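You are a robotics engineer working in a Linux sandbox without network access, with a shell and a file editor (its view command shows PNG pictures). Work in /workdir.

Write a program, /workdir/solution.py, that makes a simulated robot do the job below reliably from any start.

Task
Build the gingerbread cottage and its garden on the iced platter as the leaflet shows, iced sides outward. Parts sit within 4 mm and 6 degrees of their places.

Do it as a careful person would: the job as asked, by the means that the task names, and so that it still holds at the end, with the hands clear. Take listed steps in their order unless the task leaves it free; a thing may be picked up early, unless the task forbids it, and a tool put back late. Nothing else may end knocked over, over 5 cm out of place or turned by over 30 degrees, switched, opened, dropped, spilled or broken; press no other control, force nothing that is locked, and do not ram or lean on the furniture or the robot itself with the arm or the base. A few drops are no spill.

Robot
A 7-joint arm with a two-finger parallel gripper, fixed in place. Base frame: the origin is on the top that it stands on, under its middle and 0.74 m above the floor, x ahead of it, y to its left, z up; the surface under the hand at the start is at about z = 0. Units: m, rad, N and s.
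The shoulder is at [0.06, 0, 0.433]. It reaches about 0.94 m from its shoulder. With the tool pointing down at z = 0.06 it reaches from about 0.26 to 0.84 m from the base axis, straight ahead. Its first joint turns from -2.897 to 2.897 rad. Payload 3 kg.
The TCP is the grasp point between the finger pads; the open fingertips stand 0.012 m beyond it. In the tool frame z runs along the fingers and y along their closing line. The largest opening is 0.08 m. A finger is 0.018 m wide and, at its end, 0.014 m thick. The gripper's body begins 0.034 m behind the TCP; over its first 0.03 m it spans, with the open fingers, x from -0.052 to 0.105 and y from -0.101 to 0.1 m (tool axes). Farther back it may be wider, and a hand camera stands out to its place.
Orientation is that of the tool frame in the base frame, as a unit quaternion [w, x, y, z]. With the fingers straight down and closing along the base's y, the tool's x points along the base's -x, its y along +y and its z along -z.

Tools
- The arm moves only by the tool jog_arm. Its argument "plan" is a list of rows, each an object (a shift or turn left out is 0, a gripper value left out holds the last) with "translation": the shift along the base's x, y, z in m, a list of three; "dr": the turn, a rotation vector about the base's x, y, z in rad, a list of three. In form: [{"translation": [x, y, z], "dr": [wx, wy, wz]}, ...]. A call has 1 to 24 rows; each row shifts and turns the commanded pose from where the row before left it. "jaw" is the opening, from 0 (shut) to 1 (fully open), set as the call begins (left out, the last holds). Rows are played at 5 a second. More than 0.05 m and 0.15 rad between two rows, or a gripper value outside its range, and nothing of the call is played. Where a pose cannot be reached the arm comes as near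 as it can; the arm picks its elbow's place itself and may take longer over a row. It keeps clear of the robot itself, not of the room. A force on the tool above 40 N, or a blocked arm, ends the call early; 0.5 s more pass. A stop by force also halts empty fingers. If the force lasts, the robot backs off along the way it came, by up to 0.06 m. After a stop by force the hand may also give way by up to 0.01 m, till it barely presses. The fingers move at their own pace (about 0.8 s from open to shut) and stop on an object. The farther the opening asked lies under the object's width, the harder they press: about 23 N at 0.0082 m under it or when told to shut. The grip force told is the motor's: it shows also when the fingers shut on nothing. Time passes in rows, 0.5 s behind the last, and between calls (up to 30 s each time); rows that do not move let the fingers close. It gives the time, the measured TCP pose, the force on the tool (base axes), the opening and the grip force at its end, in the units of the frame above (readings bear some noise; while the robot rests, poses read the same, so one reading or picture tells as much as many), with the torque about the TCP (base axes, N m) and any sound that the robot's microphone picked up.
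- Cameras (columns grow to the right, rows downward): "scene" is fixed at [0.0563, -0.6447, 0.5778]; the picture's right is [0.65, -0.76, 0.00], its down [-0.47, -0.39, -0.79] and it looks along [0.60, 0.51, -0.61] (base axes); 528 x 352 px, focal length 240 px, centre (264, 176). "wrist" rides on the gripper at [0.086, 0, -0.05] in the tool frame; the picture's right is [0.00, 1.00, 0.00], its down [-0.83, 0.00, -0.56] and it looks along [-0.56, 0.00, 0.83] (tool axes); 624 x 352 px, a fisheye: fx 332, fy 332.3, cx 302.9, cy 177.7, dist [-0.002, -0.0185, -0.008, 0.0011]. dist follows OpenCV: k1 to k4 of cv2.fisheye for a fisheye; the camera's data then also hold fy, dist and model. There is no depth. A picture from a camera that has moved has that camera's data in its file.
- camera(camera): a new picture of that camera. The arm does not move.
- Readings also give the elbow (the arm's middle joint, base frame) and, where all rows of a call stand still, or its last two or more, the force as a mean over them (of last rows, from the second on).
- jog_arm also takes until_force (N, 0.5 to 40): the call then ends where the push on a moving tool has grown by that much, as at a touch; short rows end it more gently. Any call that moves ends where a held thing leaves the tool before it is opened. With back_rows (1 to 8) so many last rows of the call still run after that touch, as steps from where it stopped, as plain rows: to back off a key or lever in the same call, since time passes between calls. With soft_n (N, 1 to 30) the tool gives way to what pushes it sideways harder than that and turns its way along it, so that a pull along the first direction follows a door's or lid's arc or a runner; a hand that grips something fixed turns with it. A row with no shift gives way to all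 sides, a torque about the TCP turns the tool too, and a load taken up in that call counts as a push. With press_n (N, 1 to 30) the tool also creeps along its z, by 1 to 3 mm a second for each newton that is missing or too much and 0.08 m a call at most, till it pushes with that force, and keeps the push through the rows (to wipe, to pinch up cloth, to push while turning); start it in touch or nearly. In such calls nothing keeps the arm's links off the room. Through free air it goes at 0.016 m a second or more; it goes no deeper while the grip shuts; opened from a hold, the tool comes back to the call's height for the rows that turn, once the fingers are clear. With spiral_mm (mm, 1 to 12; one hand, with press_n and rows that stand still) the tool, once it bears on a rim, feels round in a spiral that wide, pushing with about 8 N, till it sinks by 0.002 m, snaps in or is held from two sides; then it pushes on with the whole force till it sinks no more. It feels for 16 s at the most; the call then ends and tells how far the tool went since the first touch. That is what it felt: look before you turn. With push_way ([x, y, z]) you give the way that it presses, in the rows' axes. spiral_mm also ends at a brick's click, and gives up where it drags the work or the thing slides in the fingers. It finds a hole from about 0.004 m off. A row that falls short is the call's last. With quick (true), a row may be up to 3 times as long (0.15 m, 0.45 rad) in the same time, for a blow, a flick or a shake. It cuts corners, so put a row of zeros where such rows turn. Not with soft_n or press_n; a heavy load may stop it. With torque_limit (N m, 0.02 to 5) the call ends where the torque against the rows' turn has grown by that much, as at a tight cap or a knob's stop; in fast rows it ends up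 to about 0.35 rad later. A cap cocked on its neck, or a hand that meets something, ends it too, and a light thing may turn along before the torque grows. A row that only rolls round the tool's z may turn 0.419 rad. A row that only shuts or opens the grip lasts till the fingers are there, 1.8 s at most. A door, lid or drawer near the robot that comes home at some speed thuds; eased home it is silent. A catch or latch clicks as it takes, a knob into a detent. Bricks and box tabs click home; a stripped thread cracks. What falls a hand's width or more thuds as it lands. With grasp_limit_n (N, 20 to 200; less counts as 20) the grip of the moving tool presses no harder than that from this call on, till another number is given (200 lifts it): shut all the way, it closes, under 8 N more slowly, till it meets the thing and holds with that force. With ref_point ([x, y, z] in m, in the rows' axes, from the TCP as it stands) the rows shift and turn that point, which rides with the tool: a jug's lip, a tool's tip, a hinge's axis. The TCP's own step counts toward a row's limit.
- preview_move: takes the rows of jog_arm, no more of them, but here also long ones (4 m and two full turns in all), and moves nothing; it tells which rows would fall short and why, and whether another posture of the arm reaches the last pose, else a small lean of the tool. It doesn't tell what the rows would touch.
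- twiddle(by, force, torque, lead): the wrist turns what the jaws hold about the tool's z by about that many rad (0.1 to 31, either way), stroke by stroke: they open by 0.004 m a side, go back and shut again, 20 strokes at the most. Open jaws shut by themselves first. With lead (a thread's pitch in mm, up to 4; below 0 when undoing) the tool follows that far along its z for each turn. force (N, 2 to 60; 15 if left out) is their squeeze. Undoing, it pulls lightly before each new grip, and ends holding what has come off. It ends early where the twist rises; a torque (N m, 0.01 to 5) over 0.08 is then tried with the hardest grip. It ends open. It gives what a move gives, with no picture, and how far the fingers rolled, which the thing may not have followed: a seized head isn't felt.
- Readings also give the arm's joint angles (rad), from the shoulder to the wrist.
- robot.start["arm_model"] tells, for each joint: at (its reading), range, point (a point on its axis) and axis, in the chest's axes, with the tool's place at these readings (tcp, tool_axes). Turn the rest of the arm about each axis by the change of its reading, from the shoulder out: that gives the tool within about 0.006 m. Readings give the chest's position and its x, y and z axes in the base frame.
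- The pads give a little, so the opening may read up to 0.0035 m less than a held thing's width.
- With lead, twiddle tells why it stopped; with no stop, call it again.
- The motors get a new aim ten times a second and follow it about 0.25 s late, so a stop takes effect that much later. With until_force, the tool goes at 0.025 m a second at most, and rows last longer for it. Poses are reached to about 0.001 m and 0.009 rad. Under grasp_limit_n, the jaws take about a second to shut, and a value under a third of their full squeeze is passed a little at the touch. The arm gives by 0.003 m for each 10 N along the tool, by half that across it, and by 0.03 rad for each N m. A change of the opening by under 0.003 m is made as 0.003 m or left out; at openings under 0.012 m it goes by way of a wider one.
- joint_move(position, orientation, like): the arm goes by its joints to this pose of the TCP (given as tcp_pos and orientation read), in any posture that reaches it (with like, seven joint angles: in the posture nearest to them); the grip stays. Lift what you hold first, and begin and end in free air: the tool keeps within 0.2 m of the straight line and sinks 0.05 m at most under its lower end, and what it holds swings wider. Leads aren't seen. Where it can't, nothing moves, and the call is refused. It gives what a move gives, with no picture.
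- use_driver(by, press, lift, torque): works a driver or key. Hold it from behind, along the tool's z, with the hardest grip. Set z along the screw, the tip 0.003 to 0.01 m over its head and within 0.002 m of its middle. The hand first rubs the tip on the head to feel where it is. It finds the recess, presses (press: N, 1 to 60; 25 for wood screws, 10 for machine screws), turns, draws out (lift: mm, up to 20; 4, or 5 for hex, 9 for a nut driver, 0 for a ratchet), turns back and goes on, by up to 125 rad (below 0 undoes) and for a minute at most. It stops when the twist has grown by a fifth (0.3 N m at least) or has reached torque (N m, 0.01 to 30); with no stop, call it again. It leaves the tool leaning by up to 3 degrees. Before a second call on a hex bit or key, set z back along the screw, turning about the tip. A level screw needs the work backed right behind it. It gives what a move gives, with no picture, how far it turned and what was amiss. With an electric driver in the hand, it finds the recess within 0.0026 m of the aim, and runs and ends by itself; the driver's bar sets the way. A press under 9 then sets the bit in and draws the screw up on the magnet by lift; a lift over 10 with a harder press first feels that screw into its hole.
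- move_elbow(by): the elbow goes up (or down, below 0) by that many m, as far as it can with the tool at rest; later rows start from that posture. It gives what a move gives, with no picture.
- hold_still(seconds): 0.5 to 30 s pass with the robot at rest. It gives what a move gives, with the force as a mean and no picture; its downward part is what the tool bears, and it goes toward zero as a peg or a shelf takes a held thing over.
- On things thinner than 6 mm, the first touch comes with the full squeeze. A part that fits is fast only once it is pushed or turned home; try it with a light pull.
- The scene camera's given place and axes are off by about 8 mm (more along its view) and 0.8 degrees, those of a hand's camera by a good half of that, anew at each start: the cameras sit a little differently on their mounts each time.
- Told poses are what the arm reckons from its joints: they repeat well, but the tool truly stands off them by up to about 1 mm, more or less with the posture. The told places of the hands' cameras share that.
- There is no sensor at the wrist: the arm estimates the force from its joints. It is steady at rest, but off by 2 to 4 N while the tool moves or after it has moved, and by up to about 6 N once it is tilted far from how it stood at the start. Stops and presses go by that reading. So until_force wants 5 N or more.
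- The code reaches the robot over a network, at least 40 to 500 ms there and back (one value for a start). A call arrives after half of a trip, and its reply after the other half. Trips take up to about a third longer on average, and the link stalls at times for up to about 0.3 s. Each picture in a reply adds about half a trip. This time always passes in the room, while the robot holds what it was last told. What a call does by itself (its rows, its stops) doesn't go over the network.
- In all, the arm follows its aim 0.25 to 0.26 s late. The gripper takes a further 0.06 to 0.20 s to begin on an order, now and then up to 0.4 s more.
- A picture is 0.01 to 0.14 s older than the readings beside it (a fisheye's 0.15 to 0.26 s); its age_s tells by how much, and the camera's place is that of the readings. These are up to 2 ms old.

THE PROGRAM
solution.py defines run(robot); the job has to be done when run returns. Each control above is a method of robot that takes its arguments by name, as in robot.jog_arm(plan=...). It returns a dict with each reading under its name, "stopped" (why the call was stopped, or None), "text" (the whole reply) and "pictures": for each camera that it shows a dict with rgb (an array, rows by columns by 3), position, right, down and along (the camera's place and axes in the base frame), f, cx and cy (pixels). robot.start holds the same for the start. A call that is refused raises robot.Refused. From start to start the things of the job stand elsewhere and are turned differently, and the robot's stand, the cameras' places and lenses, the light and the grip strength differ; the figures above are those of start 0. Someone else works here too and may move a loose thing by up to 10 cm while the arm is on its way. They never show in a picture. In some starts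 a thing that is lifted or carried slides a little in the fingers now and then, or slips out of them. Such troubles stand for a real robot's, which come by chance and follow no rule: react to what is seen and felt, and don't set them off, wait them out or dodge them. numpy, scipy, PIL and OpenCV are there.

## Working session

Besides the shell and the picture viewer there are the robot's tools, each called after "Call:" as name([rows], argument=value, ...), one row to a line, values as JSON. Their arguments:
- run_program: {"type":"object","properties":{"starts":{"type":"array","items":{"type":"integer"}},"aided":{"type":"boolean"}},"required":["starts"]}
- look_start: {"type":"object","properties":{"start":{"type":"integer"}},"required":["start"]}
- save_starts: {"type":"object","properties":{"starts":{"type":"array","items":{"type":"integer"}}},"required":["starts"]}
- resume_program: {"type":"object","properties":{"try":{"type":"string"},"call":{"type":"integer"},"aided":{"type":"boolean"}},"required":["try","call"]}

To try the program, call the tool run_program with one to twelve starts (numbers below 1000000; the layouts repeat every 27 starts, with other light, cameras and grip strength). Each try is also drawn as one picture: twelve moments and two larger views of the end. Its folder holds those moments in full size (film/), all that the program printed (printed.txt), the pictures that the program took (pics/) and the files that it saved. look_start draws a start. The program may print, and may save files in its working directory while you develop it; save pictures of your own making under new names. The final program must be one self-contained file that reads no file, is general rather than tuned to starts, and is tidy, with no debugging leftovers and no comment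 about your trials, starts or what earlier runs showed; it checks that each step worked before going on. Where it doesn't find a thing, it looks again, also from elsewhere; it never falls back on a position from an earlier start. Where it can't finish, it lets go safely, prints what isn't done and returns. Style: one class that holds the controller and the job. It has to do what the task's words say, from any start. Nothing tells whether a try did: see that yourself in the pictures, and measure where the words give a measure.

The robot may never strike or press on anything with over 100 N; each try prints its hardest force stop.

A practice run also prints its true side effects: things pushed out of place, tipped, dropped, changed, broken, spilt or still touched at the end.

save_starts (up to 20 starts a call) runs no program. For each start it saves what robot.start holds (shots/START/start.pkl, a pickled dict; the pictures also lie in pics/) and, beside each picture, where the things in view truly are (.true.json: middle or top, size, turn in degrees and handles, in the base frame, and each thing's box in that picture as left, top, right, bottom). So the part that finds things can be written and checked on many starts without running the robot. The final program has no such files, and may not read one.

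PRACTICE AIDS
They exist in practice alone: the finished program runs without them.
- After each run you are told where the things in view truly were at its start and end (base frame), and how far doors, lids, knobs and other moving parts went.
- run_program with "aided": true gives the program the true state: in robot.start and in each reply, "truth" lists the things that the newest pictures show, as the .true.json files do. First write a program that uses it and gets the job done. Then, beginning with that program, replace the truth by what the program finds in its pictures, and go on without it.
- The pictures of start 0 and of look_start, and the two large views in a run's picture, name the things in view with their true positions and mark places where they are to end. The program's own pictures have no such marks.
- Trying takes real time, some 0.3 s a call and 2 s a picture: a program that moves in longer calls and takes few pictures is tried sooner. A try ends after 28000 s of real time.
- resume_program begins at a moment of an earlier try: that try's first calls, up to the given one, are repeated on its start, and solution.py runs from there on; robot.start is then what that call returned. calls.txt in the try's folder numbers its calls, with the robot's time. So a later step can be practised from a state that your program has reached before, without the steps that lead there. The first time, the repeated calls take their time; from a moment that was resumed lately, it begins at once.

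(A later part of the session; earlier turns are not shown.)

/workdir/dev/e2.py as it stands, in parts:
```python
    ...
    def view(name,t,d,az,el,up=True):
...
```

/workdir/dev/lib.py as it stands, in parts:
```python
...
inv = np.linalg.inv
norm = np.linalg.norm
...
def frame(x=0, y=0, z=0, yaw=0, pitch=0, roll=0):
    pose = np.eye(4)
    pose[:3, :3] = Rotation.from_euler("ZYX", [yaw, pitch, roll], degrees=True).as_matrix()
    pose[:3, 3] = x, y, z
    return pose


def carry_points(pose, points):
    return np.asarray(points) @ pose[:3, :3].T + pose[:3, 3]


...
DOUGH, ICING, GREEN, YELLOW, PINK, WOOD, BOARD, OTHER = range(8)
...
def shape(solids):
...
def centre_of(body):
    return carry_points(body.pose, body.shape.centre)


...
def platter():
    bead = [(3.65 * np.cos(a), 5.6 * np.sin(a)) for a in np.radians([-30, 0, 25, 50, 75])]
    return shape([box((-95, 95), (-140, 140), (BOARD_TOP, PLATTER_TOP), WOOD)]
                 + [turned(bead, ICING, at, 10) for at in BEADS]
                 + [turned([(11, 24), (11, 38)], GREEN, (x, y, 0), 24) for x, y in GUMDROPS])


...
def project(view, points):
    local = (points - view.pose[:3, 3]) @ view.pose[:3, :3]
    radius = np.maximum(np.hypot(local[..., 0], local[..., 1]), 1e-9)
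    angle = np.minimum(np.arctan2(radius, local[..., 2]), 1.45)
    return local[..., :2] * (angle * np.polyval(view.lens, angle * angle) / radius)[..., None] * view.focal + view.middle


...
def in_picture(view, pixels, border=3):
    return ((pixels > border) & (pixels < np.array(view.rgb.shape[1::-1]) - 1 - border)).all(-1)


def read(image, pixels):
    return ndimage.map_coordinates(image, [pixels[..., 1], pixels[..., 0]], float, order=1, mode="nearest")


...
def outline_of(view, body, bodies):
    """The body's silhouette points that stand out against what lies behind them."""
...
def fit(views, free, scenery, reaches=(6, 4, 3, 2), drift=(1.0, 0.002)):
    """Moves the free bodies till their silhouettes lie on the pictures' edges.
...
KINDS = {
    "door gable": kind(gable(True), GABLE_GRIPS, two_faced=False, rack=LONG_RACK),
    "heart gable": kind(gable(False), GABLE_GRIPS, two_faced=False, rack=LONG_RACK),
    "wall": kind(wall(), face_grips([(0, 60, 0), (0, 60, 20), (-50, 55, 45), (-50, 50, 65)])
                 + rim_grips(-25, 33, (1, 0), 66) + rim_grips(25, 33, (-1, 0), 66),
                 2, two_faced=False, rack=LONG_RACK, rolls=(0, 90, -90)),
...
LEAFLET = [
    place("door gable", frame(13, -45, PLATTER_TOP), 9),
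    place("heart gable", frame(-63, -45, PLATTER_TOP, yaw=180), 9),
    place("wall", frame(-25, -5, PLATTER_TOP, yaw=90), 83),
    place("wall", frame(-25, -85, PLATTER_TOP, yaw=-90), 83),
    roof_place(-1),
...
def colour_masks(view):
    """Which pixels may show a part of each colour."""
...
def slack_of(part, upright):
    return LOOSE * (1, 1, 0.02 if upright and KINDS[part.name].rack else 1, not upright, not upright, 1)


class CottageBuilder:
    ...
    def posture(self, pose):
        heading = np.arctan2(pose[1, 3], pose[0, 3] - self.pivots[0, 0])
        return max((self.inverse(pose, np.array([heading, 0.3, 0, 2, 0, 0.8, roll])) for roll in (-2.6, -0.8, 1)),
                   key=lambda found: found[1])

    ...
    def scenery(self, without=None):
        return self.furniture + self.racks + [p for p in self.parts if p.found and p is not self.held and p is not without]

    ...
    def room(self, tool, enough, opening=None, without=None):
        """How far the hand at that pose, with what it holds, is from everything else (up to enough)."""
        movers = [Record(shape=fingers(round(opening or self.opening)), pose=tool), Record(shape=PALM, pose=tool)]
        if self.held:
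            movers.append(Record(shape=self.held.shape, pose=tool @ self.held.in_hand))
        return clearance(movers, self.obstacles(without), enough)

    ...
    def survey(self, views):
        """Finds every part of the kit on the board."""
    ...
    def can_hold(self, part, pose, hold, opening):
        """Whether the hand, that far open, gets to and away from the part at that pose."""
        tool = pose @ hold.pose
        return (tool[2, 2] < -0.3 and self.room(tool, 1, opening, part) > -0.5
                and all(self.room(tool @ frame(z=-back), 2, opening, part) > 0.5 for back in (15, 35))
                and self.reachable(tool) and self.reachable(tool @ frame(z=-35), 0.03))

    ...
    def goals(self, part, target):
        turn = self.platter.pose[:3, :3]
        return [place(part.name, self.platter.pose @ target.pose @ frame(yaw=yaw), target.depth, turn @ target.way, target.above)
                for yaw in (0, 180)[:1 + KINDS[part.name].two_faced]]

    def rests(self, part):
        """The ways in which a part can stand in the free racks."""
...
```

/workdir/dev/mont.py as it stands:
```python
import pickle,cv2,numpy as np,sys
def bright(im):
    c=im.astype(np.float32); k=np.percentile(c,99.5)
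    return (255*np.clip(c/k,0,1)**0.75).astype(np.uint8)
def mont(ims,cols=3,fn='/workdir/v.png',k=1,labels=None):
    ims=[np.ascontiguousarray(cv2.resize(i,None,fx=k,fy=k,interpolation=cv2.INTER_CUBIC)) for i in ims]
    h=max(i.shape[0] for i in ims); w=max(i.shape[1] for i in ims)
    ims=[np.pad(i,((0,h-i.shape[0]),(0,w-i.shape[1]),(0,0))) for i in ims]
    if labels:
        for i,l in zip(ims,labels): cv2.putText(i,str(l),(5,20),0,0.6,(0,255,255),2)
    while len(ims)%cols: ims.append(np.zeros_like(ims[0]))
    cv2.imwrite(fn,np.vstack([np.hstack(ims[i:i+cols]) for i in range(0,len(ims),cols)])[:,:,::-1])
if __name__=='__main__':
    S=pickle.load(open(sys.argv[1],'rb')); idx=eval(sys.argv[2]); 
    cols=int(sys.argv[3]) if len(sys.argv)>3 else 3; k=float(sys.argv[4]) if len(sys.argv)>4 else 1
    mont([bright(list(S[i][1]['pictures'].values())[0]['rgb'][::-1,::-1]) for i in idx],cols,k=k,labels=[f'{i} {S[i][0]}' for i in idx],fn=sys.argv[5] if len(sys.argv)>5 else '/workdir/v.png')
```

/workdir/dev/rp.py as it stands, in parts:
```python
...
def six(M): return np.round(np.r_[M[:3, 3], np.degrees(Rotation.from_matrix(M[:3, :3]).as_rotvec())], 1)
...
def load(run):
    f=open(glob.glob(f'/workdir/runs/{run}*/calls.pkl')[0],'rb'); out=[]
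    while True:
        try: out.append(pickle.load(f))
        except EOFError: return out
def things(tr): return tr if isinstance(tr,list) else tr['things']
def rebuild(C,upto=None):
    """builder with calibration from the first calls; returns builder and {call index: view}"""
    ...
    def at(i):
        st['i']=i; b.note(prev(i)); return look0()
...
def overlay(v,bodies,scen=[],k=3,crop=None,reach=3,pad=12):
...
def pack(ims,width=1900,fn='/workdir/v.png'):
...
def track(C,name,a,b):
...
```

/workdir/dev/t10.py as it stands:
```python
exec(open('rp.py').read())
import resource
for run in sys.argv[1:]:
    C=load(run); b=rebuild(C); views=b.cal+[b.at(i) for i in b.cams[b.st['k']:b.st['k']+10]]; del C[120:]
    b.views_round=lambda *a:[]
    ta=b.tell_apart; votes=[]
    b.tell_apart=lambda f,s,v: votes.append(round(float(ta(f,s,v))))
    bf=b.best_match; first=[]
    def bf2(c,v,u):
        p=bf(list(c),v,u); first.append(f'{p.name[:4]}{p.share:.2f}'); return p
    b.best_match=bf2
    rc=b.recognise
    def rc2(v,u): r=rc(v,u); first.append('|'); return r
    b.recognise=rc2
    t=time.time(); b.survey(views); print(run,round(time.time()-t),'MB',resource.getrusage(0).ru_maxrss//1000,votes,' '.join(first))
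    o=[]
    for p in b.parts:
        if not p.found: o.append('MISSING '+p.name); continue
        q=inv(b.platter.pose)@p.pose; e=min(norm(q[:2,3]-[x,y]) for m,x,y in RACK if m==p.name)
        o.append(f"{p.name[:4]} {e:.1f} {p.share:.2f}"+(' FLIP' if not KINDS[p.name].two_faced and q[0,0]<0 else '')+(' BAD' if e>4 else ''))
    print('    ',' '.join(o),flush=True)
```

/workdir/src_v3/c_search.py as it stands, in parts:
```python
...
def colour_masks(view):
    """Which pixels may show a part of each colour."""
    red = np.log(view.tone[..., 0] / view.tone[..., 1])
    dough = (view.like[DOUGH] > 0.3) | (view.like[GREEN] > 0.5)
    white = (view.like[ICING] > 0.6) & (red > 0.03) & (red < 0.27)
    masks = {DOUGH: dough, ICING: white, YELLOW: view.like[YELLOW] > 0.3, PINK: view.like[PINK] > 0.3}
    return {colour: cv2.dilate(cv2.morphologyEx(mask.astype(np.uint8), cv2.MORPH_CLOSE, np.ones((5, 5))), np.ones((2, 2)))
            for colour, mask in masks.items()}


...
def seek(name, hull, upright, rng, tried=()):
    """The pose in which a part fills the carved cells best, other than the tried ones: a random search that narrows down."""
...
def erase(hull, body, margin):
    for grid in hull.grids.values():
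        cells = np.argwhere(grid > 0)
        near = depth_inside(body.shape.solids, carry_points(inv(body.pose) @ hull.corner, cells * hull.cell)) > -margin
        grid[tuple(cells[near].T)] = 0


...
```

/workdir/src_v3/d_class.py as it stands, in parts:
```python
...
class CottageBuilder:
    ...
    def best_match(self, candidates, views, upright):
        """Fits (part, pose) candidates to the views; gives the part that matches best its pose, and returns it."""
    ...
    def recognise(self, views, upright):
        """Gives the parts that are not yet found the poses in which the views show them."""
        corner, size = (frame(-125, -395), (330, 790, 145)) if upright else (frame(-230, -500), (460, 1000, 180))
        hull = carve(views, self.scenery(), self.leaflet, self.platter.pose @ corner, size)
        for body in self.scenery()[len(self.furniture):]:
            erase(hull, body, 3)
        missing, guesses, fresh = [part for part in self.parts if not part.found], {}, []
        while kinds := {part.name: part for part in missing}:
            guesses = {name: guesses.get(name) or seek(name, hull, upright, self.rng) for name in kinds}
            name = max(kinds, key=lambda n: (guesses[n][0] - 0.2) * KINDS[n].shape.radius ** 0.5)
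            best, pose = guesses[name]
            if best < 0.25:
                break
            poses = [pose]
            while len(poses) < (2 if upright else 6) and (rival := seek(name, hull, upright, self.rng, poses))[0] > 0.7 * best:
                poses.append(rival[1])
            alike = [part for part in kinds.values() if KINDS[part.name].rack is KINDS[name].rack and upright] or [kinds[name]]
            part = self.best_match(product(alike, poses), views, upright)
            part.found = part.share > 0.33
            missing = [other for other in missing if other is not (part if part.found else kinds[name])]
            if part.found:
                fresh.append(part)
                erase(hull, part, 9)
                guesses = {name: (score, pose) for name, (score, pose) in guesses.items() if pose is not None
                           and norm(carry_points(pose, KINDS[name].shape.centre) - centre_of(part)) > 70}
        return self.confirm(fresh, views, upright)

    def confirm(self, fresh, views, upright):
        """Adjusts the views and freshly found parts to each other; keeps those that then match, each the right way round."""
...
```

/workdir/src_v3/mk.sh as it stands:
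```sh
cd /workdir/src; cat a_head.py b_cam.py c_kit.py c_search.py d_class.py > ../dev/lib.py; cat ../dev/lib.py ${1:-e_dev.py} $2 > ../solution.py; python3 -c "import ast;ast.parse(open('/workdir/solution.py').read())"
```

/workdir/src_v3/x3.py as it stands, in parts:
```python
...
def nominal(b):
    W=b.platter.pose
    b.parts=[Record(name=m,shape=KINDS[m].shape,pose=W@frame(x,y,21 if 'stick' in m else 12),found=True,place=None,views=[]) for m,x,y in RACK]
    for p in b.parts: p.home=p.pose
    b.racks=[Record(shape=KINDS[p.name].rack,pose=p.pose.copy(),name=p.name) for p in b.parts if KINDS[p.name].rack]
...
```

```bash
cd /workdir; cat runs/025_start2/log.txt | cut -c1-230; ls runs/025_start2
```

```text
[21 33] cal 5 [ 0.4 -0.3 -9.9 -0.1  0.6  0.2] [521.  186.3  -0.2   0.   -0.   -0.1] [68. 72. 55.] [ 0.5  0.3 -0.5]
[51 82]  found candy stick [165.1   0.1  21.2   0.   -0.  179.9] 686 0.75 true [164.  -1.  27.] y179.0 t90
[51 82]  found door gable [  -5.1 -285.4   12.     0.     0.     0. ] 1304 0.75 true [  -6. -286.   71.] y90.0 t0
[51 82]  found heart gable [ -85.2 -285.5   11.9    0.     0.     0. ] 1256 0.82 true [ -86. -286.   71.] y90.0 t0
[51 82]  found wall [ 79.8 250.3  12.    0.   -0.   -0.1] 1087 0.77 true [ 79. 249.  45.] y90.0 t0
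[51 82]  found roof [  80.  -285.5   12.     0.     0.     0.1] 625 0.87 true [  79. -286.   53.] y90.0 t0
[51 82]  found forked tree [-85.2 210.3  12.    0.    0.   -0.3] 551 0.57 true [-86. 209.  56.] y90.0 t0
[51 82]  found arched tree [-85.2 315.5  12.    0.   -0.  179.8] 501 0.57 true [-86. 314.  56.] y90.0 t0
[51 82]  found roof [ 160.  -285.6   12.     0.     0.    -0.1] 421 0.82 true [ 159. -286.   53.] y90.0 t0
[51 82]  found wall [ -0.4 250.4  12.    0.    0.    0.1] 1214 0.74 true [ -1. 249.  45.] y90.0 t0
[51 82]  found yellow lollipop [ -0.4 360.7  12.   -0.   -0.   -1. ] 200 0.68 
[51 82]  found pink lollipop [ 80.1 360.5  12.    0.   -0.   -2.5] 255 0.67 
[51 82]  found fence [159.8 315.6  12.    0.   -0.  179.8] 540 0.74 true [159. 314.  31.] y90.0 t0
[51 82]  found fence [159.9 210.4  12.    0.   -0.  179.8] 756 0.75 true [159. 209.  31.] y90.0 t0
[51 82] recognise 15 True 22.2
[51 82] plan door gable grip [ 0.  0. 98.] [ 0.  0. -1.] [1. 0. 0.] goal [ 13. -45.  24.   0.  -0.  -0.] 0.5
[56 116]  meas door gable [  -4.4 -285.5   10.8    0.1    0.2   -0. ] d [ 0.7 -0.1 -1.2  0.1  0.2 -0.1] 350 0.82 arm [-0.3  0.   0.2] true [  -6. -286.   71.] y90.0 t0
[60 125]  GRIPF 23.4
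[61 129] STOP jog_arm stopped in row 17: the held thing left the tool; the commanded pose is now the measured one [-1.0, 1.6, 0.3] []
[61 129] LOST door gable
[78 154]  found door gable [   8.1 -117.3   35.6    7.3   89.7   -7.2] 1660 0.82 true [  65. -128.   36.] y81.0 t90
[78 154] recognise 5 False 7.0
[89 178]  meas door gable [   8.  -117.2   35.     7.4   89.6   -7.1] d [ 0.7  0.  -0.  -0.  -0.1  0.1] 881 0.81 arm [ 0.  -0.1  0. ] true [  65. -128.   36.] y81.0 t90
[89 178] NOPLAN door gable
[89 178] NOPLAN door gable
[89 178] NOPLAN door gable
[89 178] NOPLAN door gable
[89 178] NOPLAN door gable
[89 178] NOPLAN door gable
[89 178] NOPLAN door gable
[89 178] NOPLAN door gable
[89 178] NOPLAN door gable
[89 178] NOPLAN door gable
[89 178] NOPLAN door gable
[89 178] NOPLAN door gable
[90 183] end 214
calls.pkl
calls.txt
film
film.png
log.txt
pics
printed.txt
solution.py
```

View /workdir/runs/025_start2/film.png

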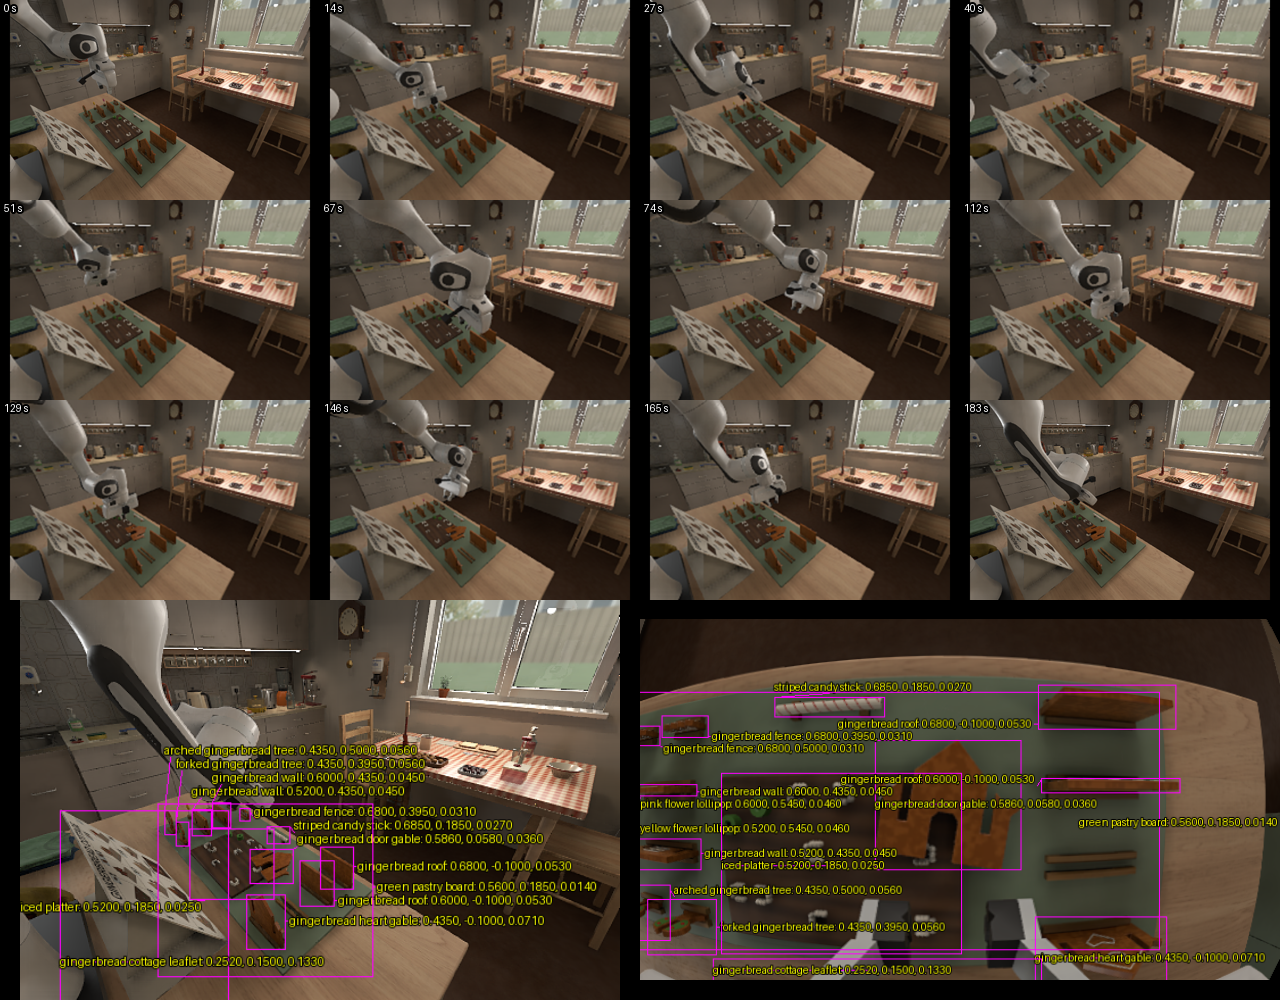

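```bash
cd /workdir/dev; cat t24.py; OMP_NUM_THREADS=1 python3 t24.py 025_start2 55 64 | cut -c1-250; python3 - <<'E'
exec(open('rp.py').read())
C=load('025_start2'); track(C,'door gable',56,66)
for i in (60,61): print(C[i][2]['text'][:900])
E
```

```text
exec(open('rp.py').read())
C=load(sys.argv[1]); a,b_=int(sys.argv[2]),int(sys.argv[3])
for i in range(a,b_):
    n,k,r=C[i]
    if isinstance(r,str): print(i,n,'REF',r[:150]); continue
    if n=='camera': print(i,n); continue
    print(i,n,len(k.get('plan',[])),np.round(np.array(r['tcp_pos'])*1000),np.round(tool_of(r)[:3,2],2),np.round(r['joint angles'],2),(r['stopped'] or '')[:80], np.round(k.get('like',[]),2), [l[:140] for l in r['text'].split('\n') if 'reach' in l][:1])
55 jog_arm 10 [ 460. -100.  166.] [ 0.  0. -1.] [ 0.03  0.23 -0.23  2.67  0.21  0.26  1.17]  [] []
56 camera
57 jog_arm 7 [516. -99. 144.] [-0.  0. -1.] [ 0.02  0.39 -0.19  2.48  0.25  0.3   1.18]  [] []
58 jog_arm 8 [ 517. -100.  109.] [-0.  0. -1.] [-0.02  0.49 -0.14  2.44  0.3   0.22  1.13]  [] []
59 jog_arm 3 [ 517. -100.  109.] [-0.  0. -1.] [-0.02  0.49 -0.14  2.44  0.3   0.23  1.14]  [] []
60 jog_arm 5 [ 517. -100.  127.] [-0.  0. -1.] [ 0.    0.44 -0.17  2.46  0.28  0.26  1.15]  [] []
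61 jog_arm 20 [532. 114. 142.] [-0. -0. -1.] [ 0.46  0.42 -0.18  2.41  0.24  0.33  1.64] stopped in row 17: the held thing left the tool; the commanded pose is now the m [] []
62 jog_arm 7 [532. 114. 200.] [-0.  0. -1.] [ 0.51  0.26 -0.25  2.44  0.15  0.45  1.7 ]  [] []
63 jog_arm 3 [532. 114. 200.] [-0.  0. -1.] [ 0.51  0.26 -0.25  2.44  0.15  0.45  1.7 ]  [] []
57 119.1 [516.4 -99.4 143.5] op 23.8 in tool [-0.7 -1.1 72.5] 90.0 0 F [-0.2, -0.5, 1.2] 
58 121.4 [516.8 -99.8 109.1] op 23.8 in tool [-0.3 -1.7 38.1] 90.0 0 F [-0.3, 0.9, 1.0] 
59 123.5 [516.7 -99.8 109.4] op 7.3 in tool [-0.3 -0.5 38.4] 90.0 0 F [-0.2, 0.8, 1.2] 
60 125.2 [516.7 -99.6 127. ] op 7.3 in tool [-0.5 -0.5 38. ] 90.0 0 F [0.0, -0.1, -0.8] 
61 129.2 [532.  113.8 142.5] op 0.0 in tool [-55.3  55.5 105.5] 81.0 93 F [-1.0, 1.6, 0.3] S
62 131.3 [531.7 114.2 199.8] op 0.0 in tool [-56.2  54.8 163.6] 81.0 90 F [-2.2, -0.4, -0.3] 
63 133.0 [531.8 114.2 199.7] op 25.1 in tool [-56.2  54.7 163.5] 81.0 90 F [-2.1, -0.3, -0.4] 
64 134.4 [531.7 114.2 230.6] op 25.1 in tool [-55.8  54.7 194.6] 81.0 90 F [1.1, -0.2, 0.6] 
65 137.9 [461.7  65.9 251.7] op 25.1 in tool [-147.1  -51.7  194.3] 81.0 90 F [0.0, 1.9, -0.3] 
t: 125.2
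tcp_pos: [0.5167, -0.0996, 0.127]
orientation: [-0.002, 0.707, 0.707, -0.001]
wrist_force: [0.0, -0.1, -0.8]
wrist_torque: [0.02, -0.18, -0.1]
opening: 0.0073
gripper_force: 23.4
joint angles: [0.003, 0.436, -0.169, 2.459, 0.278, 0.265, 1.152]
elbow: [0.2668, -0.0129, 0.6849]
joints allow a turn about the tool's z of: [1.571, -5.76]
chest position: [0.0, 0.0001, 0.433]
chest axes: [[1.0, 0.0, 0.0], [0.0, 1.0, 0.0], [0.0, 0.0, 1.0]]
t: 129.2
tcp_pos: [0.532, 0.1138, 0.1425]
orientation: [0.0, 0.708, 0.706, -0.002]
wrist_force: [-1.0, 1.6, 0.3]
wrist_torque: [-0.08, -0.13, -0.01]
opening: 0.0
gripper_force: 0.0
joint angles: [0.461, 0.421, -0.185, 2.414, 0.236, 0.326, 1.639]
elbow: [0.2491, 0.0761, 0.6891]
joints allow a turn about the tool's z of: [1.047, -6.283]
chest position: [0.0, 0.0001, 0.433]
chest axes: [[1.0, -0.0001, 0.0], [0.0001, 1.0, 0.0], [0.0, 0.0, 1.0]]
stopped in row 17: the held thing left the tool; the commanded pose is now the measured one
```

```bash
cd /workdir/dev; cat > t32.py <<'E'
exec(open('rp.py').read())
C=load('025_start2'); b=rebuild(C); nominal(b,0)
p=b.parts[0]; M=frame(8,-117.2,35); M[:3,:3]=Rotation.from_rotvec(np.radians([7.4,89.6,-7.1])).as_matrix(); p.pose=b.platter.pose@M
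for h in KINDS[p.name].grips:
    if h.by_faces: continue
    tool=p.pose@h.pose
    if tool[2,2]>-0.3: continue
    o=h.width+12
    print(np.round(tool[:3,2],2),np.round(tool[:3,0],2),'room',round(b.room(tool,1,o,p),1),[round(b.room(tool@frame(z=-k),2,o,p),1) for k in (15,35)],'reach',round(b.posture(tool)[1],2),round(b.posture(tool@frame(z=-35))[1],2),end=' | ')
    for g in b.goals(p,LEAFLET[0])+list(b.rests(p)):
        t=g.pose@h.pose; print(b.can_hold(p,g.pose,h,h.width+8),round(b.room(t,1,o,p),1),round(b.posture(t)[1],2),end='; ')
    print()
import json
print([ (t['name'],t['size']) for t in things(C[60][2]['truth'])])
E
OMP_NUM_THREADS=1 python3 t32.py; cat ../src/x3.py
```

```text
[-0.7   0.12 -0.71] [ 0.7  -0.11 -0.7 ] room -8.8 [np.float64(-8.8), np.float64(-1.8)] reach 0.58 0.56 | True 1 0.21; False -11.1 0.07; False -0.3 0.91; 
[-0.7   0.12 -0.71] [-0.7   0.11  0.7 ] room -8.8 [np.float64(-8.8), np.float64(-1.8)] reach 0.6 0.57 | False 1 0.14; False -12.0 0.09; False -11.8 0.65; 
[-0.56  0.1  -0.82] [ 0.81 -0.13 -0.57] room -6.9 [2, 2] reach 0.71 0.73 | False -16.5 0.14; False -38.3 0.03; False -7.5 0.78; 
[-0.56  0.1  -0.82] [-0.81  0.13  0.57] room -6.9 [2, 2] reach 0.74 0.75 | False -29.7 -1; False -51.5 0.01; False -7.5 0.64; 
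[-0.81  0.13 -0.58] [ 0.57 -0.09 -0.82] room -19.9 [np.float64(-17.4), np.float64(-12.5)] reach 0.39 0.12 | True 1 0.4; False -6.4 0.28; True 1 1.02; 
[-0.81  0.13 -0.58] [-0.57  0.09  0.82] room -18.7 [np.float64(-17.4), np.float64(-12.5)] reach 0.4 0.12 | False 1 -1; False -6.4 0.3; False -6.2 0.66; 
[-0.41  0.07 -0.91] [ 0.9  -0.15 -0.42] room -6.9 [np.float64(0.5), 2] reach 0.8 0.83 | False -51.4 0.22; False -72.5 0.18; False -7.3 0.63; 
[-0.41  0.07 -0.91] [-0.9   0.15  0.42] room -6.9 [np.float64(0.5), 2] reach 0.84 0.88 | False -63.2 -1; False -72.5 0.06; False -8.7 0.57; 
[('gingerbread door gable', [0.141, 0.008, 0.118]), ('gingerbread heart gable', [0.141, 0.008, 0.118]), ('gingerbread wall', [0.116, 0.008, 0.066]), ('gingerbread wall', [0.116, 0.008, 0.066]), ('gingerbread roof', [0.12, 0.008, 0.081]), ('gingerbread roof', [0.12, 0.008, 0.081]), ('striped candy stick', [0.012, 0.012, 0.12]), ('forked gingerbread tree', [0.056, 0.008, 0.087]), ('arched gingerbread tree', [0.056, 0.008, 0.087]), ('gingerbread fence', [0.06, 0.008, 0.038]), ('gingerbread fence', [0.06, 0.008, 0.038]), ('iced platter', [0.28, 0.19, 0.026]), ('green pastry board', [0.78, 0.32, 0.028]), ('gingerbread cottage leaflet', [0.42, 0.193, 0.265])]

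RACK=[('door gable',-5,-285),('heart gable',-85,-285),('wall',0,250),('wall',80,250),('roof',80,-285),('roof',160,-285),('candy stick',165,0),('forked tree',-85,210),('arched tree',-85,315),('fence',160,210),('fence',160,315),('yellow lollipop',0,360),('pink lollipop',80,360)]
def nominal(b):
    W=b.platter.pose
    b.parts=[Record(name=m,shape=KINDS[m].shape,pose=W@frame(x,y,21 if 'stick' in m else 12),found=True,place=None,views=[]) for m,x,y in RACK]
    for p in b.parts: p.home=p.pose
    b.racks=[Record(shape=KINDS[p.name].rack,pose=p.pose.copy(),name=p.name) for p in b.parts if KINDS[p.name].rack]
def tr(P,name):
    t=P.last['truth']; t=t if isinstance(t,list) else t['things']; c=[x for x in t if all(w in x['name'] for w in name.split())]
    return c[0] if c else {'tilt':-1}
def run(robot):
    np.set_printoptions(suppress=True, linewidth=200); P = Proxy(robot); b = Dev(P); out=[]
    b.find_platter(); b.calibrate(); nominal(b); rng=np.random.default_rng(int(abs(b.mount[0,3])*1e4))
    for part,target in zip(b.parts[11:],LEAFLET[11:]):
        fails=0
        for n in range(8):
            try:
                if not part.found:
                    fails+=1
                    if fails>2: break
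                    t=tr(P,part.name); h=b.platter.pose@target.pose@frame(z=7); z=unit(np.array(t['centre'])*1000-h[:3,3])
                    if t['tilt']>25 or z[2]<.9: break
                    x=unit(np.cross(h[:3,1],z)); h[:3,:3]=np.array([x,np.cross(z,x),z]).T; part.pose=h@frame(z=-7); part.found=True; P.log('SEED')
                hold,goal=b.plan(part,target); b.measure(part,hold); t0=tr(P,part.name)['tilt']
                hold.shut=rng.choice([5.5,6.2])
                b.pick(part,hold); g=(P.last['opening'],P.last['gripper_force'])
                tool=lambda h,y=0: shifted(goal.pose@frame(y=y),UP*h)@inv(part.in_hand)
                b.travel(tool(25)); b.register([b.look()]); i0=P.n
                mode=rng.choice([0.7,0,-1.2]); dither=rng.random()<.5
                b.follow([tool(17)],5); b.follow([tool(2)],2,until_force=10)
                if dither:
                    for y in (2,-.9,0): b.follow([tool(2,y)],1)
                b.follow([tool(mode)],.5)
                b.look(); i1=P.n; t1=tr(P,part.name); part.pose=b.tool@part.in_hand; rel=b.rel(part.pose); g1=b.squeeze
                b.held=None; b.follow([],jaw=32/80); b.follow([]); t2=tr(P,part.name)['tilt']
                b.follow([b.tool@frame(z=-35)],8)
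                out.append(dict(name=part.name,n=n,t0=t0,mode=mode,dither=dither,shut=hold.shut,i0=i0,i1=i1,t1=t1,t2=t2,rel=rel,g=g,g1=g1,in_hand=part.in_hand,hold=hold.pose,err=b.arm_error))
                try: b.inspect(part)
                finally:
                    out[-1]['t3']=tr(P,part.name); P.log('TRIAL',t0,mode,dither,g,rel,t1['tilt'],t2,out[-1]['t3']['tilt']); pickle.dump(out,open('out.pkl','wb'))
            except (Stuck,Dropped) as e:
                P.log('TROUBLE',repr(e))
                if b.held: return
    for k,z,w,soft in ((7,66,56,1),(8,66,56,0),(9,30,60,1),(10,30,60,0),(0,89,70.6,1),(1,89,70.6,0)):
        part=b.parts[k]
        try:
            for side in (1,-1):
                T=part.pose@grip((0,0,z),np.array([0,0,-1.]),np.array([0,side,0.]),w).pose
                if b.reachable(T) and b.reachable(T@frame(z=-45)) and b.room(T,2,79,part)>0: break
            else: P.log('RIM no reach',part.name); continue
            b.set_jaws(80); b.travel(T@frame(z=-45)); b.follow([T],4,until_force=10)
            b.follow([],jaw=(w-1.5)/80 if soft else 0,grasp_limit_n=20); a=(P.last['opening'],P.last['gripper_force']); b.follow([])
            P.log('RIM',part.name,soft,a,P.last['opening'],P.last['gripper_force']); b.follow([],jaw=1); b.follow([T@frame(z=-45)],8)
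        except Stuck as e: P.log('RIM trouble',repr(e))
```

```bash
cd /workdir; for d in runs/01[0-9]* runs/02*; do if [ -f $d/log.txt ]; then n=$(grep -c "release" $d/log.txt); l=$(grep -n "left the tool\|LOST\|Dropped" $d/log.txt | head -3 | cut -c1-60 | tr '\n' ';'); echo "$(basename $d) rel=$n $l"; fi; done
```

```text
011_start0 rel=6 
012_start1 rel=1 26:[150 276] STOP jog_arm stopped in row 23: the held thing ;
012_start2 rel=3 
012_start4 rel=15 
013_start10 rel=1 
013_start11 rel=18 
013_start12 rel=2 
013_start14 rel=27 
013_start22 rel=0 
013_start23 rel=0 
013_start3 rel=13 
013_start5 rel=12 
013_start6 rel=9 
013_start7 rel=13 27:[149 242] STOP jog_arm stopped in row 4: the held thing l;
013_start8 rel=6 
013_start9 rel=1 
014_start9 rel=0 
015_start0 rel=0 
015_start10 rel=0 
015_start11 rel=0 
015_start14 rel=0 
015_start2 rel=0 
015_start22 rel=0 
015_start23 rel=0 
015_start4 rel=0 40:[329 621] STOP jog_arm stopped in row 7: the held thing l;41:[329 621] TROUBLE Dropped();
015_start5 rel=0 
015_start9 rel=0 
022_start0 rel=0 
022_start10 rel=0 4:[37 61] STOP jog_arm stopped in row 9: the held thing left;5:[37 61] TROUBLE Dropped();
022_start11 rel=0 4:[30 46] STOP jog_arm stopped in row 3: the held thing left;
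022_start14 rel=0 5:[35 74] STOP jog_arm stopped in row 9: the held thing left;6:[35 74] TROUBLE Dropped();9:[46 106] STOP jog_arm stopped in row 2: the held thing lef;
022_start2 rel=0 
022_start22 rel=0 
022_start23 rel=0 4:[30 48] STOP jog_arm stopped in row 3: the held thing left;
022_start4 rel=0 
022_start9 rel=0 
024_start22 rel=2 
025_start2 rel=0 19:[61 129] STOP jog_arm stopped in row 17: the held thing l;20:[61 129] LOST door gable;
```

```bash
cd /workdir/dev; cat > t33.py <<'E'
exec(open('rp.py').read())
run=sys.argv[1]
C=load(run); b=rebuild(C); views=b.cal+[b.at(i) for i in b.cams[b.st['k']:b.st['k']+10]]; del C[120:]
b.views_round=lambda *a:[]
b.survey(views)
for p in b.parts: print(p.name,p.found,six(inv(b.platter.pose)@p.pose) if p.pose is not None else None, round(getattr(p,'share',0),2),getattr(p,'matched',0))
ps=[p for p in b.parts if sys.argv[2] in p.name]
ims=[]
for v in views:
    try:
        for p in ps:
            if len(outline_of(v,p,b.scenery(p)+[p])[0])>10: ims.append(overlay(v,[p],b.scenery(p),k=4,pad=25))
    except Exception as e: print(e)
pack(ims[:18])
E
(OMP_NUM_THREADS=1 python3 t33.py 013_start6 fence)
```

```text
door gable True [  -5.1 -285.6   11.9   -0.    -0.    -0. ] 0.77 1226
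heart gable True [ -85.4 -285.8   12.    -0.    -0.    -0.1] 0.73 1060
wall True [ -0.5 250.5  12.   -0.   -0.    0.1] 0.71 1099
wall True [ 79.7 250.6  12.   -0.    0.    0. ] 0.74 987
roof True [ 160.  -285.7   12.    -0.    -0.    -0.2] 0.78 368
roof True [  80.1 -285.7   12.    -0.    -0.     0.1] 0.88 580
candy stick True [165.1   1.1  21.1   0.   -0.  180. ] 0.72 642
forked tree True [-85.2 210.6  12.    0.   -0.    0.5] 0.53 461
arched tree True [-85.  315.8  12.   -0.   -0.    0.1] 0.5 436
fence False [ 155.1  209.9   49.4 -174.2    0.3  -39.9] 0.39 569
fence True [ 169.4 -292.5   12.    -0.    -0.  -178.3] 0.53 23
yellow lollipop True [ -0.3 360.9  12.   -0.   -0.   -0.9] 0.68 179
pink lollipop True [ 79.9 360.8  12.   -0.   -0.   -0.5] 0.6 201
```

```bash
cd /workdir/dev; cat > t34.py <<'E'
exec(open('rp.py').read())
ims=[]
for run in sys.argv[2:]:
    C=load(run); b=rebuild(C); views=b.cal+[b.at(i) for i in b.cams[b.st['k']:b.st['k']+10]]; del C[120:]
    nominal(b,0); ps=[p for p in b.parts if sys.argv[1] in p.name]
    for v in views:
        px=project(v,np.concatenate([carry_points(p.pose,p.shape.corners) for p in ps]))
        if not in_picture(v,px).any(): continue
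        a=np.r_[np.maximum(px.min(0)-10,0),px.max(0)+10].astype(int); m=colour_masks(v)
        im=bright(v.rgb)[a[1]:a[3],a[0]:a[2]]; mk=(np.stack([m[DOUGH],v.like[BOARD]*.5,m[ICING]],-1)*255).astype(np.uint8)[a[1]:a[3],a[0]:a[2]]
        ims.append(cv2.resize(np.vstack([im,mk]) if im.shape[1]>im.shape[0] else np.hstack([im,mk]),None,fx=2,fy=2,interpolation=cv2.INTER_NEAREST))
pack(ims)
E
OMP_NUM_THREADS=1 python3 t34.py fence 013_start6 013_start12
```

```text
(no output)
```

View /workdir/v.png

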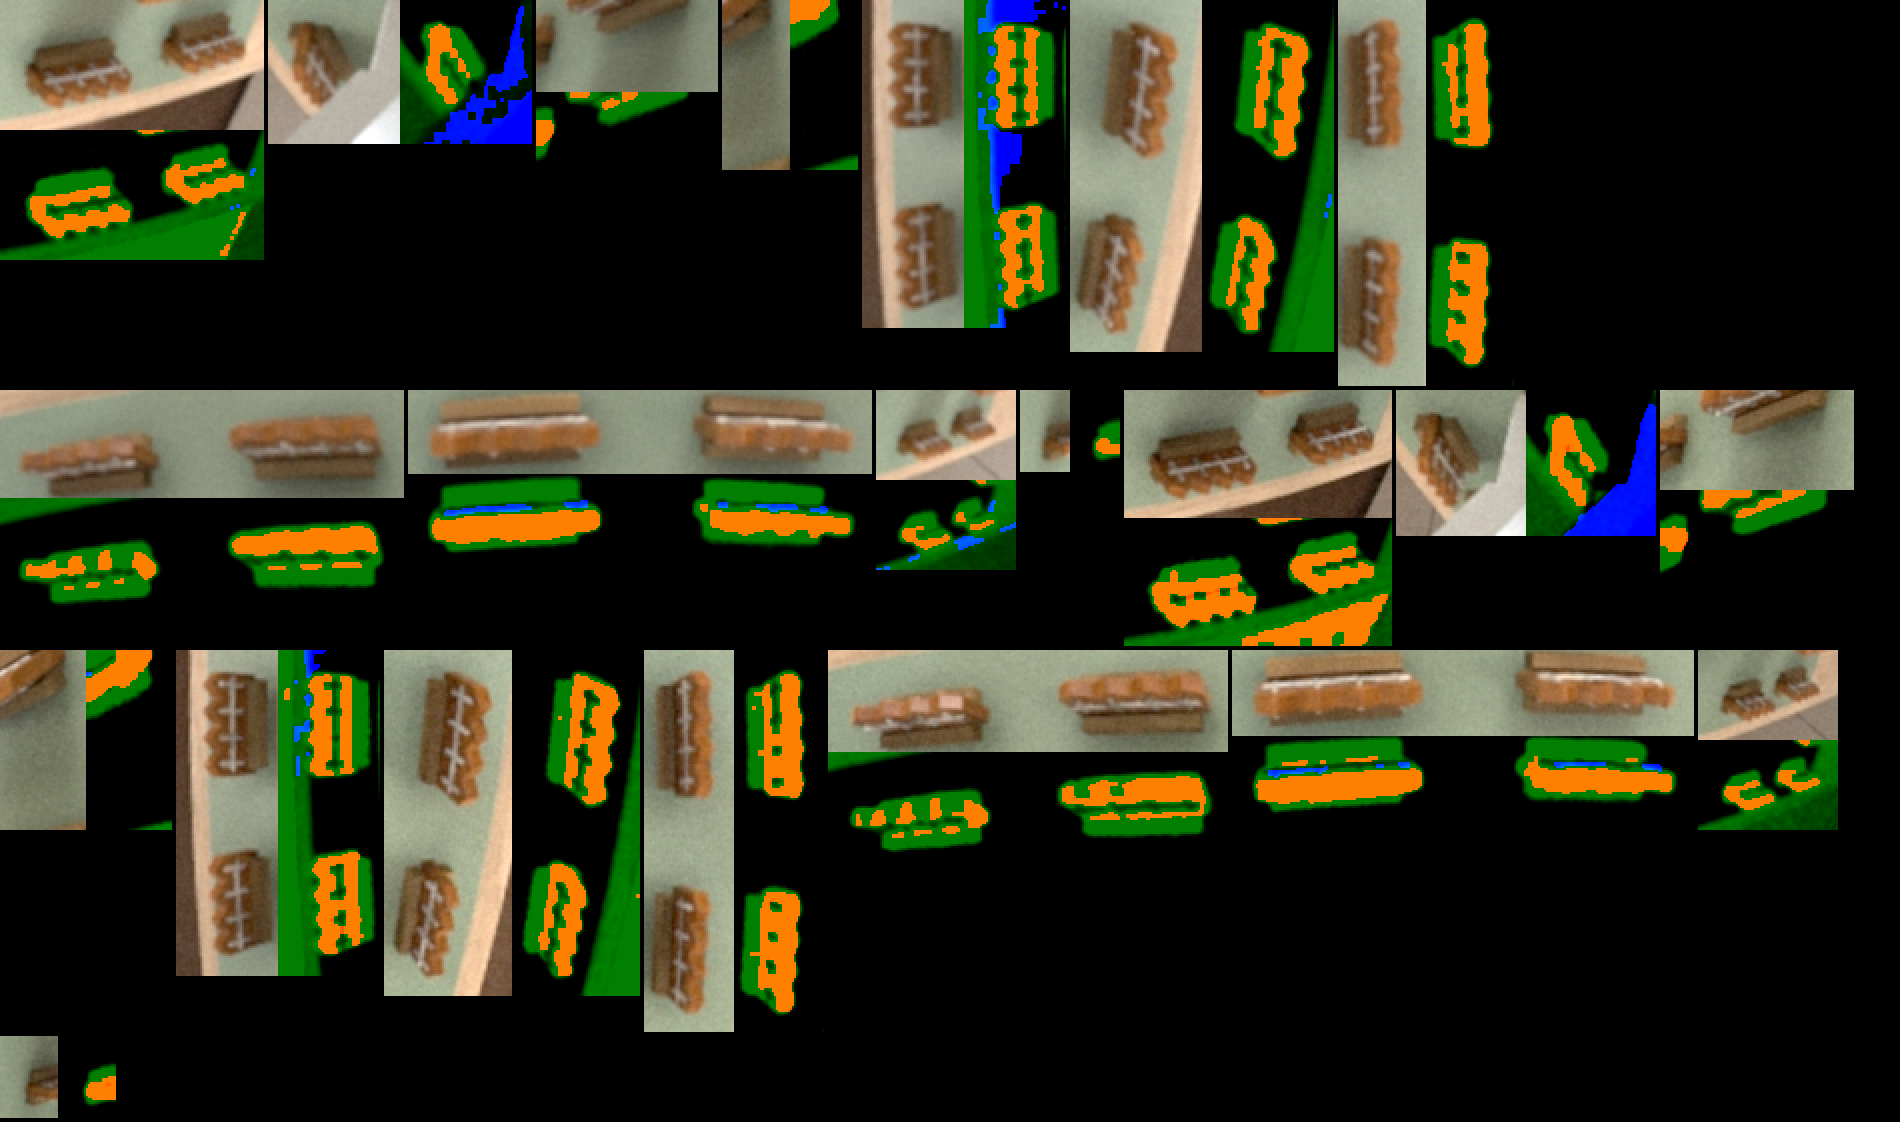

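```bash
cd /workdir; python3 - <<'E'
import re
p='src/c_search.py'; s=open(p).read()
s=s.replace("""    dough = (view.like[DOUGH] > 0.3) | (view.like[GREEN] > 0.5)
""","""    dough = (view.like[DOUGH] > 0.3) | (view.like[GREEN] > 0.5)
    dough |= ndimage.binary_closing(dough, np.ones((9, 9))) & (view.like[BOARD] > 0.5)
""")
open(p,'w').write(s)
p='src/d_class.py'; s=open(p).read()
a=s.index("        missing, guesses, fresh = [part"); b=s.index("        return self.confirm(fresh, views, upright)")
s=s[:a]+'''        tried, guesses, fresh = {name: [] for name in KINDS}, {}, []
        while kinds := {part.name: part for part in self.parts if not part.found and len(tried[part.name]) < 7}:
            guesses = {name: guesses.get(name) or seek(name, hull, upright, self.rng, tried[name]) for name in kinds}
            name = max(kinds, key=lambda n: (guesses[n][0] - 0.2) * KINDS[n].shape.radius ** 0.5)
            best, pose = guesses.pop(name)
            if best < 0.25:
                break
            poses = [pose]
            while len(poses) < (2 if upright else 6) and (
                    rival := seek(name, hull, upright, self.rng, tried[name] + poses))[0] > 0.7 * best:
                poses.append(rival[1])
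            alike = [part for part in kinds.values() if KINDS[part.name].rack is KINDS[name].rack and upright] or [kinds[name]]
            part = self.best_match(product(alike, poses), views, upright)
            part.found = part.share > 0.33 and part.matched > 60
            if part.found:
                fresh.append(part)
                erase(hull, part, 9)
                guesses = {name: (score, pose) for name, (score, pose) in guesses.items() if pose is not None
                           and norm(carry_points(pose, KINDS[name].shape.centre) - centre_of(part)) > 70}
            else:
                tried[name] += poses + [pose]
'''+s[b:]
open(p,'w').write(s)
E
sh src/mk.sh; cd dev; (OMP_NUM_THREADS=1 python3 t10.py 013_start6 013_start12 013_start23 > a.txt 2>&1 &) ; OMP_NUM_THREADS=1 python3 t33.py 013_start9 stick; sleep 60; cat a.txt
```

```text
door gable True [  -5.8 -285.6   12.    -0.     0.    -0.1] 0.8 1210
heart gable True [ -85.9 -285.6   11.9   -0.     0.    -0.2] 0.77 1055
wall True [ -0.3 250.5  12.   -0.    0.   -0.1] 0.72 1153
wall True [ 80.1 250.3  12.   -0.    0.    0. ] 0.75 1051
roof True [ 159.6 -285.8   12.    -0.     0.    -0.1] 0.81 387
roof True [  79.5 -285.6   12.    -0.     0.    -0. ] 0.84 571
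candy stick False [ 173.3    0.3   31.2   69.5    0.1 -165.9] 0.4 347
forked tree True [-85.3 210.6  12.   -0.   -0.   -0.2] 0.62 525
arched tree True [-85.1 315.8  12.   -0.   -0.   -0.1] 0.58 463
fence True [160.  315.5  12.    0.    0.  179.1] 0.75 554
fence True [159.7 210.2  12.    0.   -0.  179.6] 0.79 737
yellow lollipop True [  0.5 360.7  12.   -0.   -0.   -1.5] 0.73 188
pink lollipop True [ 80.7 360.4  12.   -0.    0.   -1.7] 0.46 169
013_start6 26 MB 399 [-110, -28] hear0.58 roof0.73 cand0.58 door0.70 wall0.66 arch0.46 fork0.48 wall0.62 roof0.59 yell0.65 fenc0.63 pink0.58 fenc0.66 |
     door 0.6 0.76 hear 0.8 0.73 wall 0.8 0.70 wall 0.6 0.76 roof 0.7 0.80 roof 0.7 0.85 cand 1.2 0.73 fork 0.6 0.52 arch 0.9 0.51 fenc 0.8 0.71 fenc 0.7 0.73 yell 1.0 0.68 pink 0.9 0.61
013_start12 25 MB 513 [-116, -28] door0.78 hear0.75 cand0.74 wall0.72 roof0.80 arch0.53 fenc0.70 fork0.53 fenc0.70 wall0.69 roof0.67 yell0.69 pink0.60 |
     door 0.4 0.82 hear 0.6 0.82 wall 0.6 0.75 wall 0.5 0.79 roof 0.6 0.86 roof 0.6 0.91 cand 0.3 0.78 fork 0.5 0.57 arch 0.7 0.59 fenc 0.7 0.77 fenc 0.4 0.76 yell 0.9 0.73 pink 0.9 0.64
013_start23 27 MB 557 [-132, -21] door0.56 hear0.53 wall0.55 roof0.58 cand0.41 arch0.41 fork0.45 fenc0.19 yell0.67 fenc0.21 fenc0.54 fenc0.61 wall0.58 pink0.58 roof0.57 |
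     door 0.4 0.73 hear 0.7 0.79 wall 0.8 0.76 wall 0.6 0.75 roof 0.5 0.82 roof 0.4 0.89 cand 1.2 0.67 fork 0.6 0.55 arch 1.0 0.53 fenc 0.7 0.73 fenc 0.8 0.71 yell 1.0 0.73 pink 0.9 0.61
```

```bash
cd /workdir/dev; OMP_NUM_THREADS=1 python3 t34.py stick 013_start9 013_start23; cp ../v.png ../v2.png; cat > t35.py <<'E'
exec(open('rp.py').read())
run='013_start9'
C=load(run); b=rebuild(C); views=b.cal+[b.at(i) for i in b.cams[b.st['k']:b.st['k']+10]]; del C[120:]
nominal(b,0); p=b.parts[6]; print(six(b.mount),b.board_colour)
fit(views,[(p,slack_of(p,True))],b.scenery(p),(8,6,4,3,2),(0,0)); print(six(inv(b.platter.pose)@p.pose),p.share,p.matched)
ims=[]
for v in views:
    if len(outline_of(v,p,b.scenery(p)+[p])[0])>10: ims.append(overlay(v,[p],b.scenery(p),k=3,pad=15))
pack(ims[:18])
E
OMP_NUM_THREADS=1 python3 t35.py; python3 -c "
import cv2,numpy as np
a=cv2.imread('/workdir/v.png');b=cv2.imread('/workdir/v2.png');cv2.imwrite('/workdir/v.png',np.vstack([a,b[:700]]))"
```

```text
[-2.2 -0.8  2.4  0.   0.2  0.3] [106.59 113.37  93.88]
[165.3   1.9  21.2  -0.   -0.   -0.7] 0.40135287485907556 356
```

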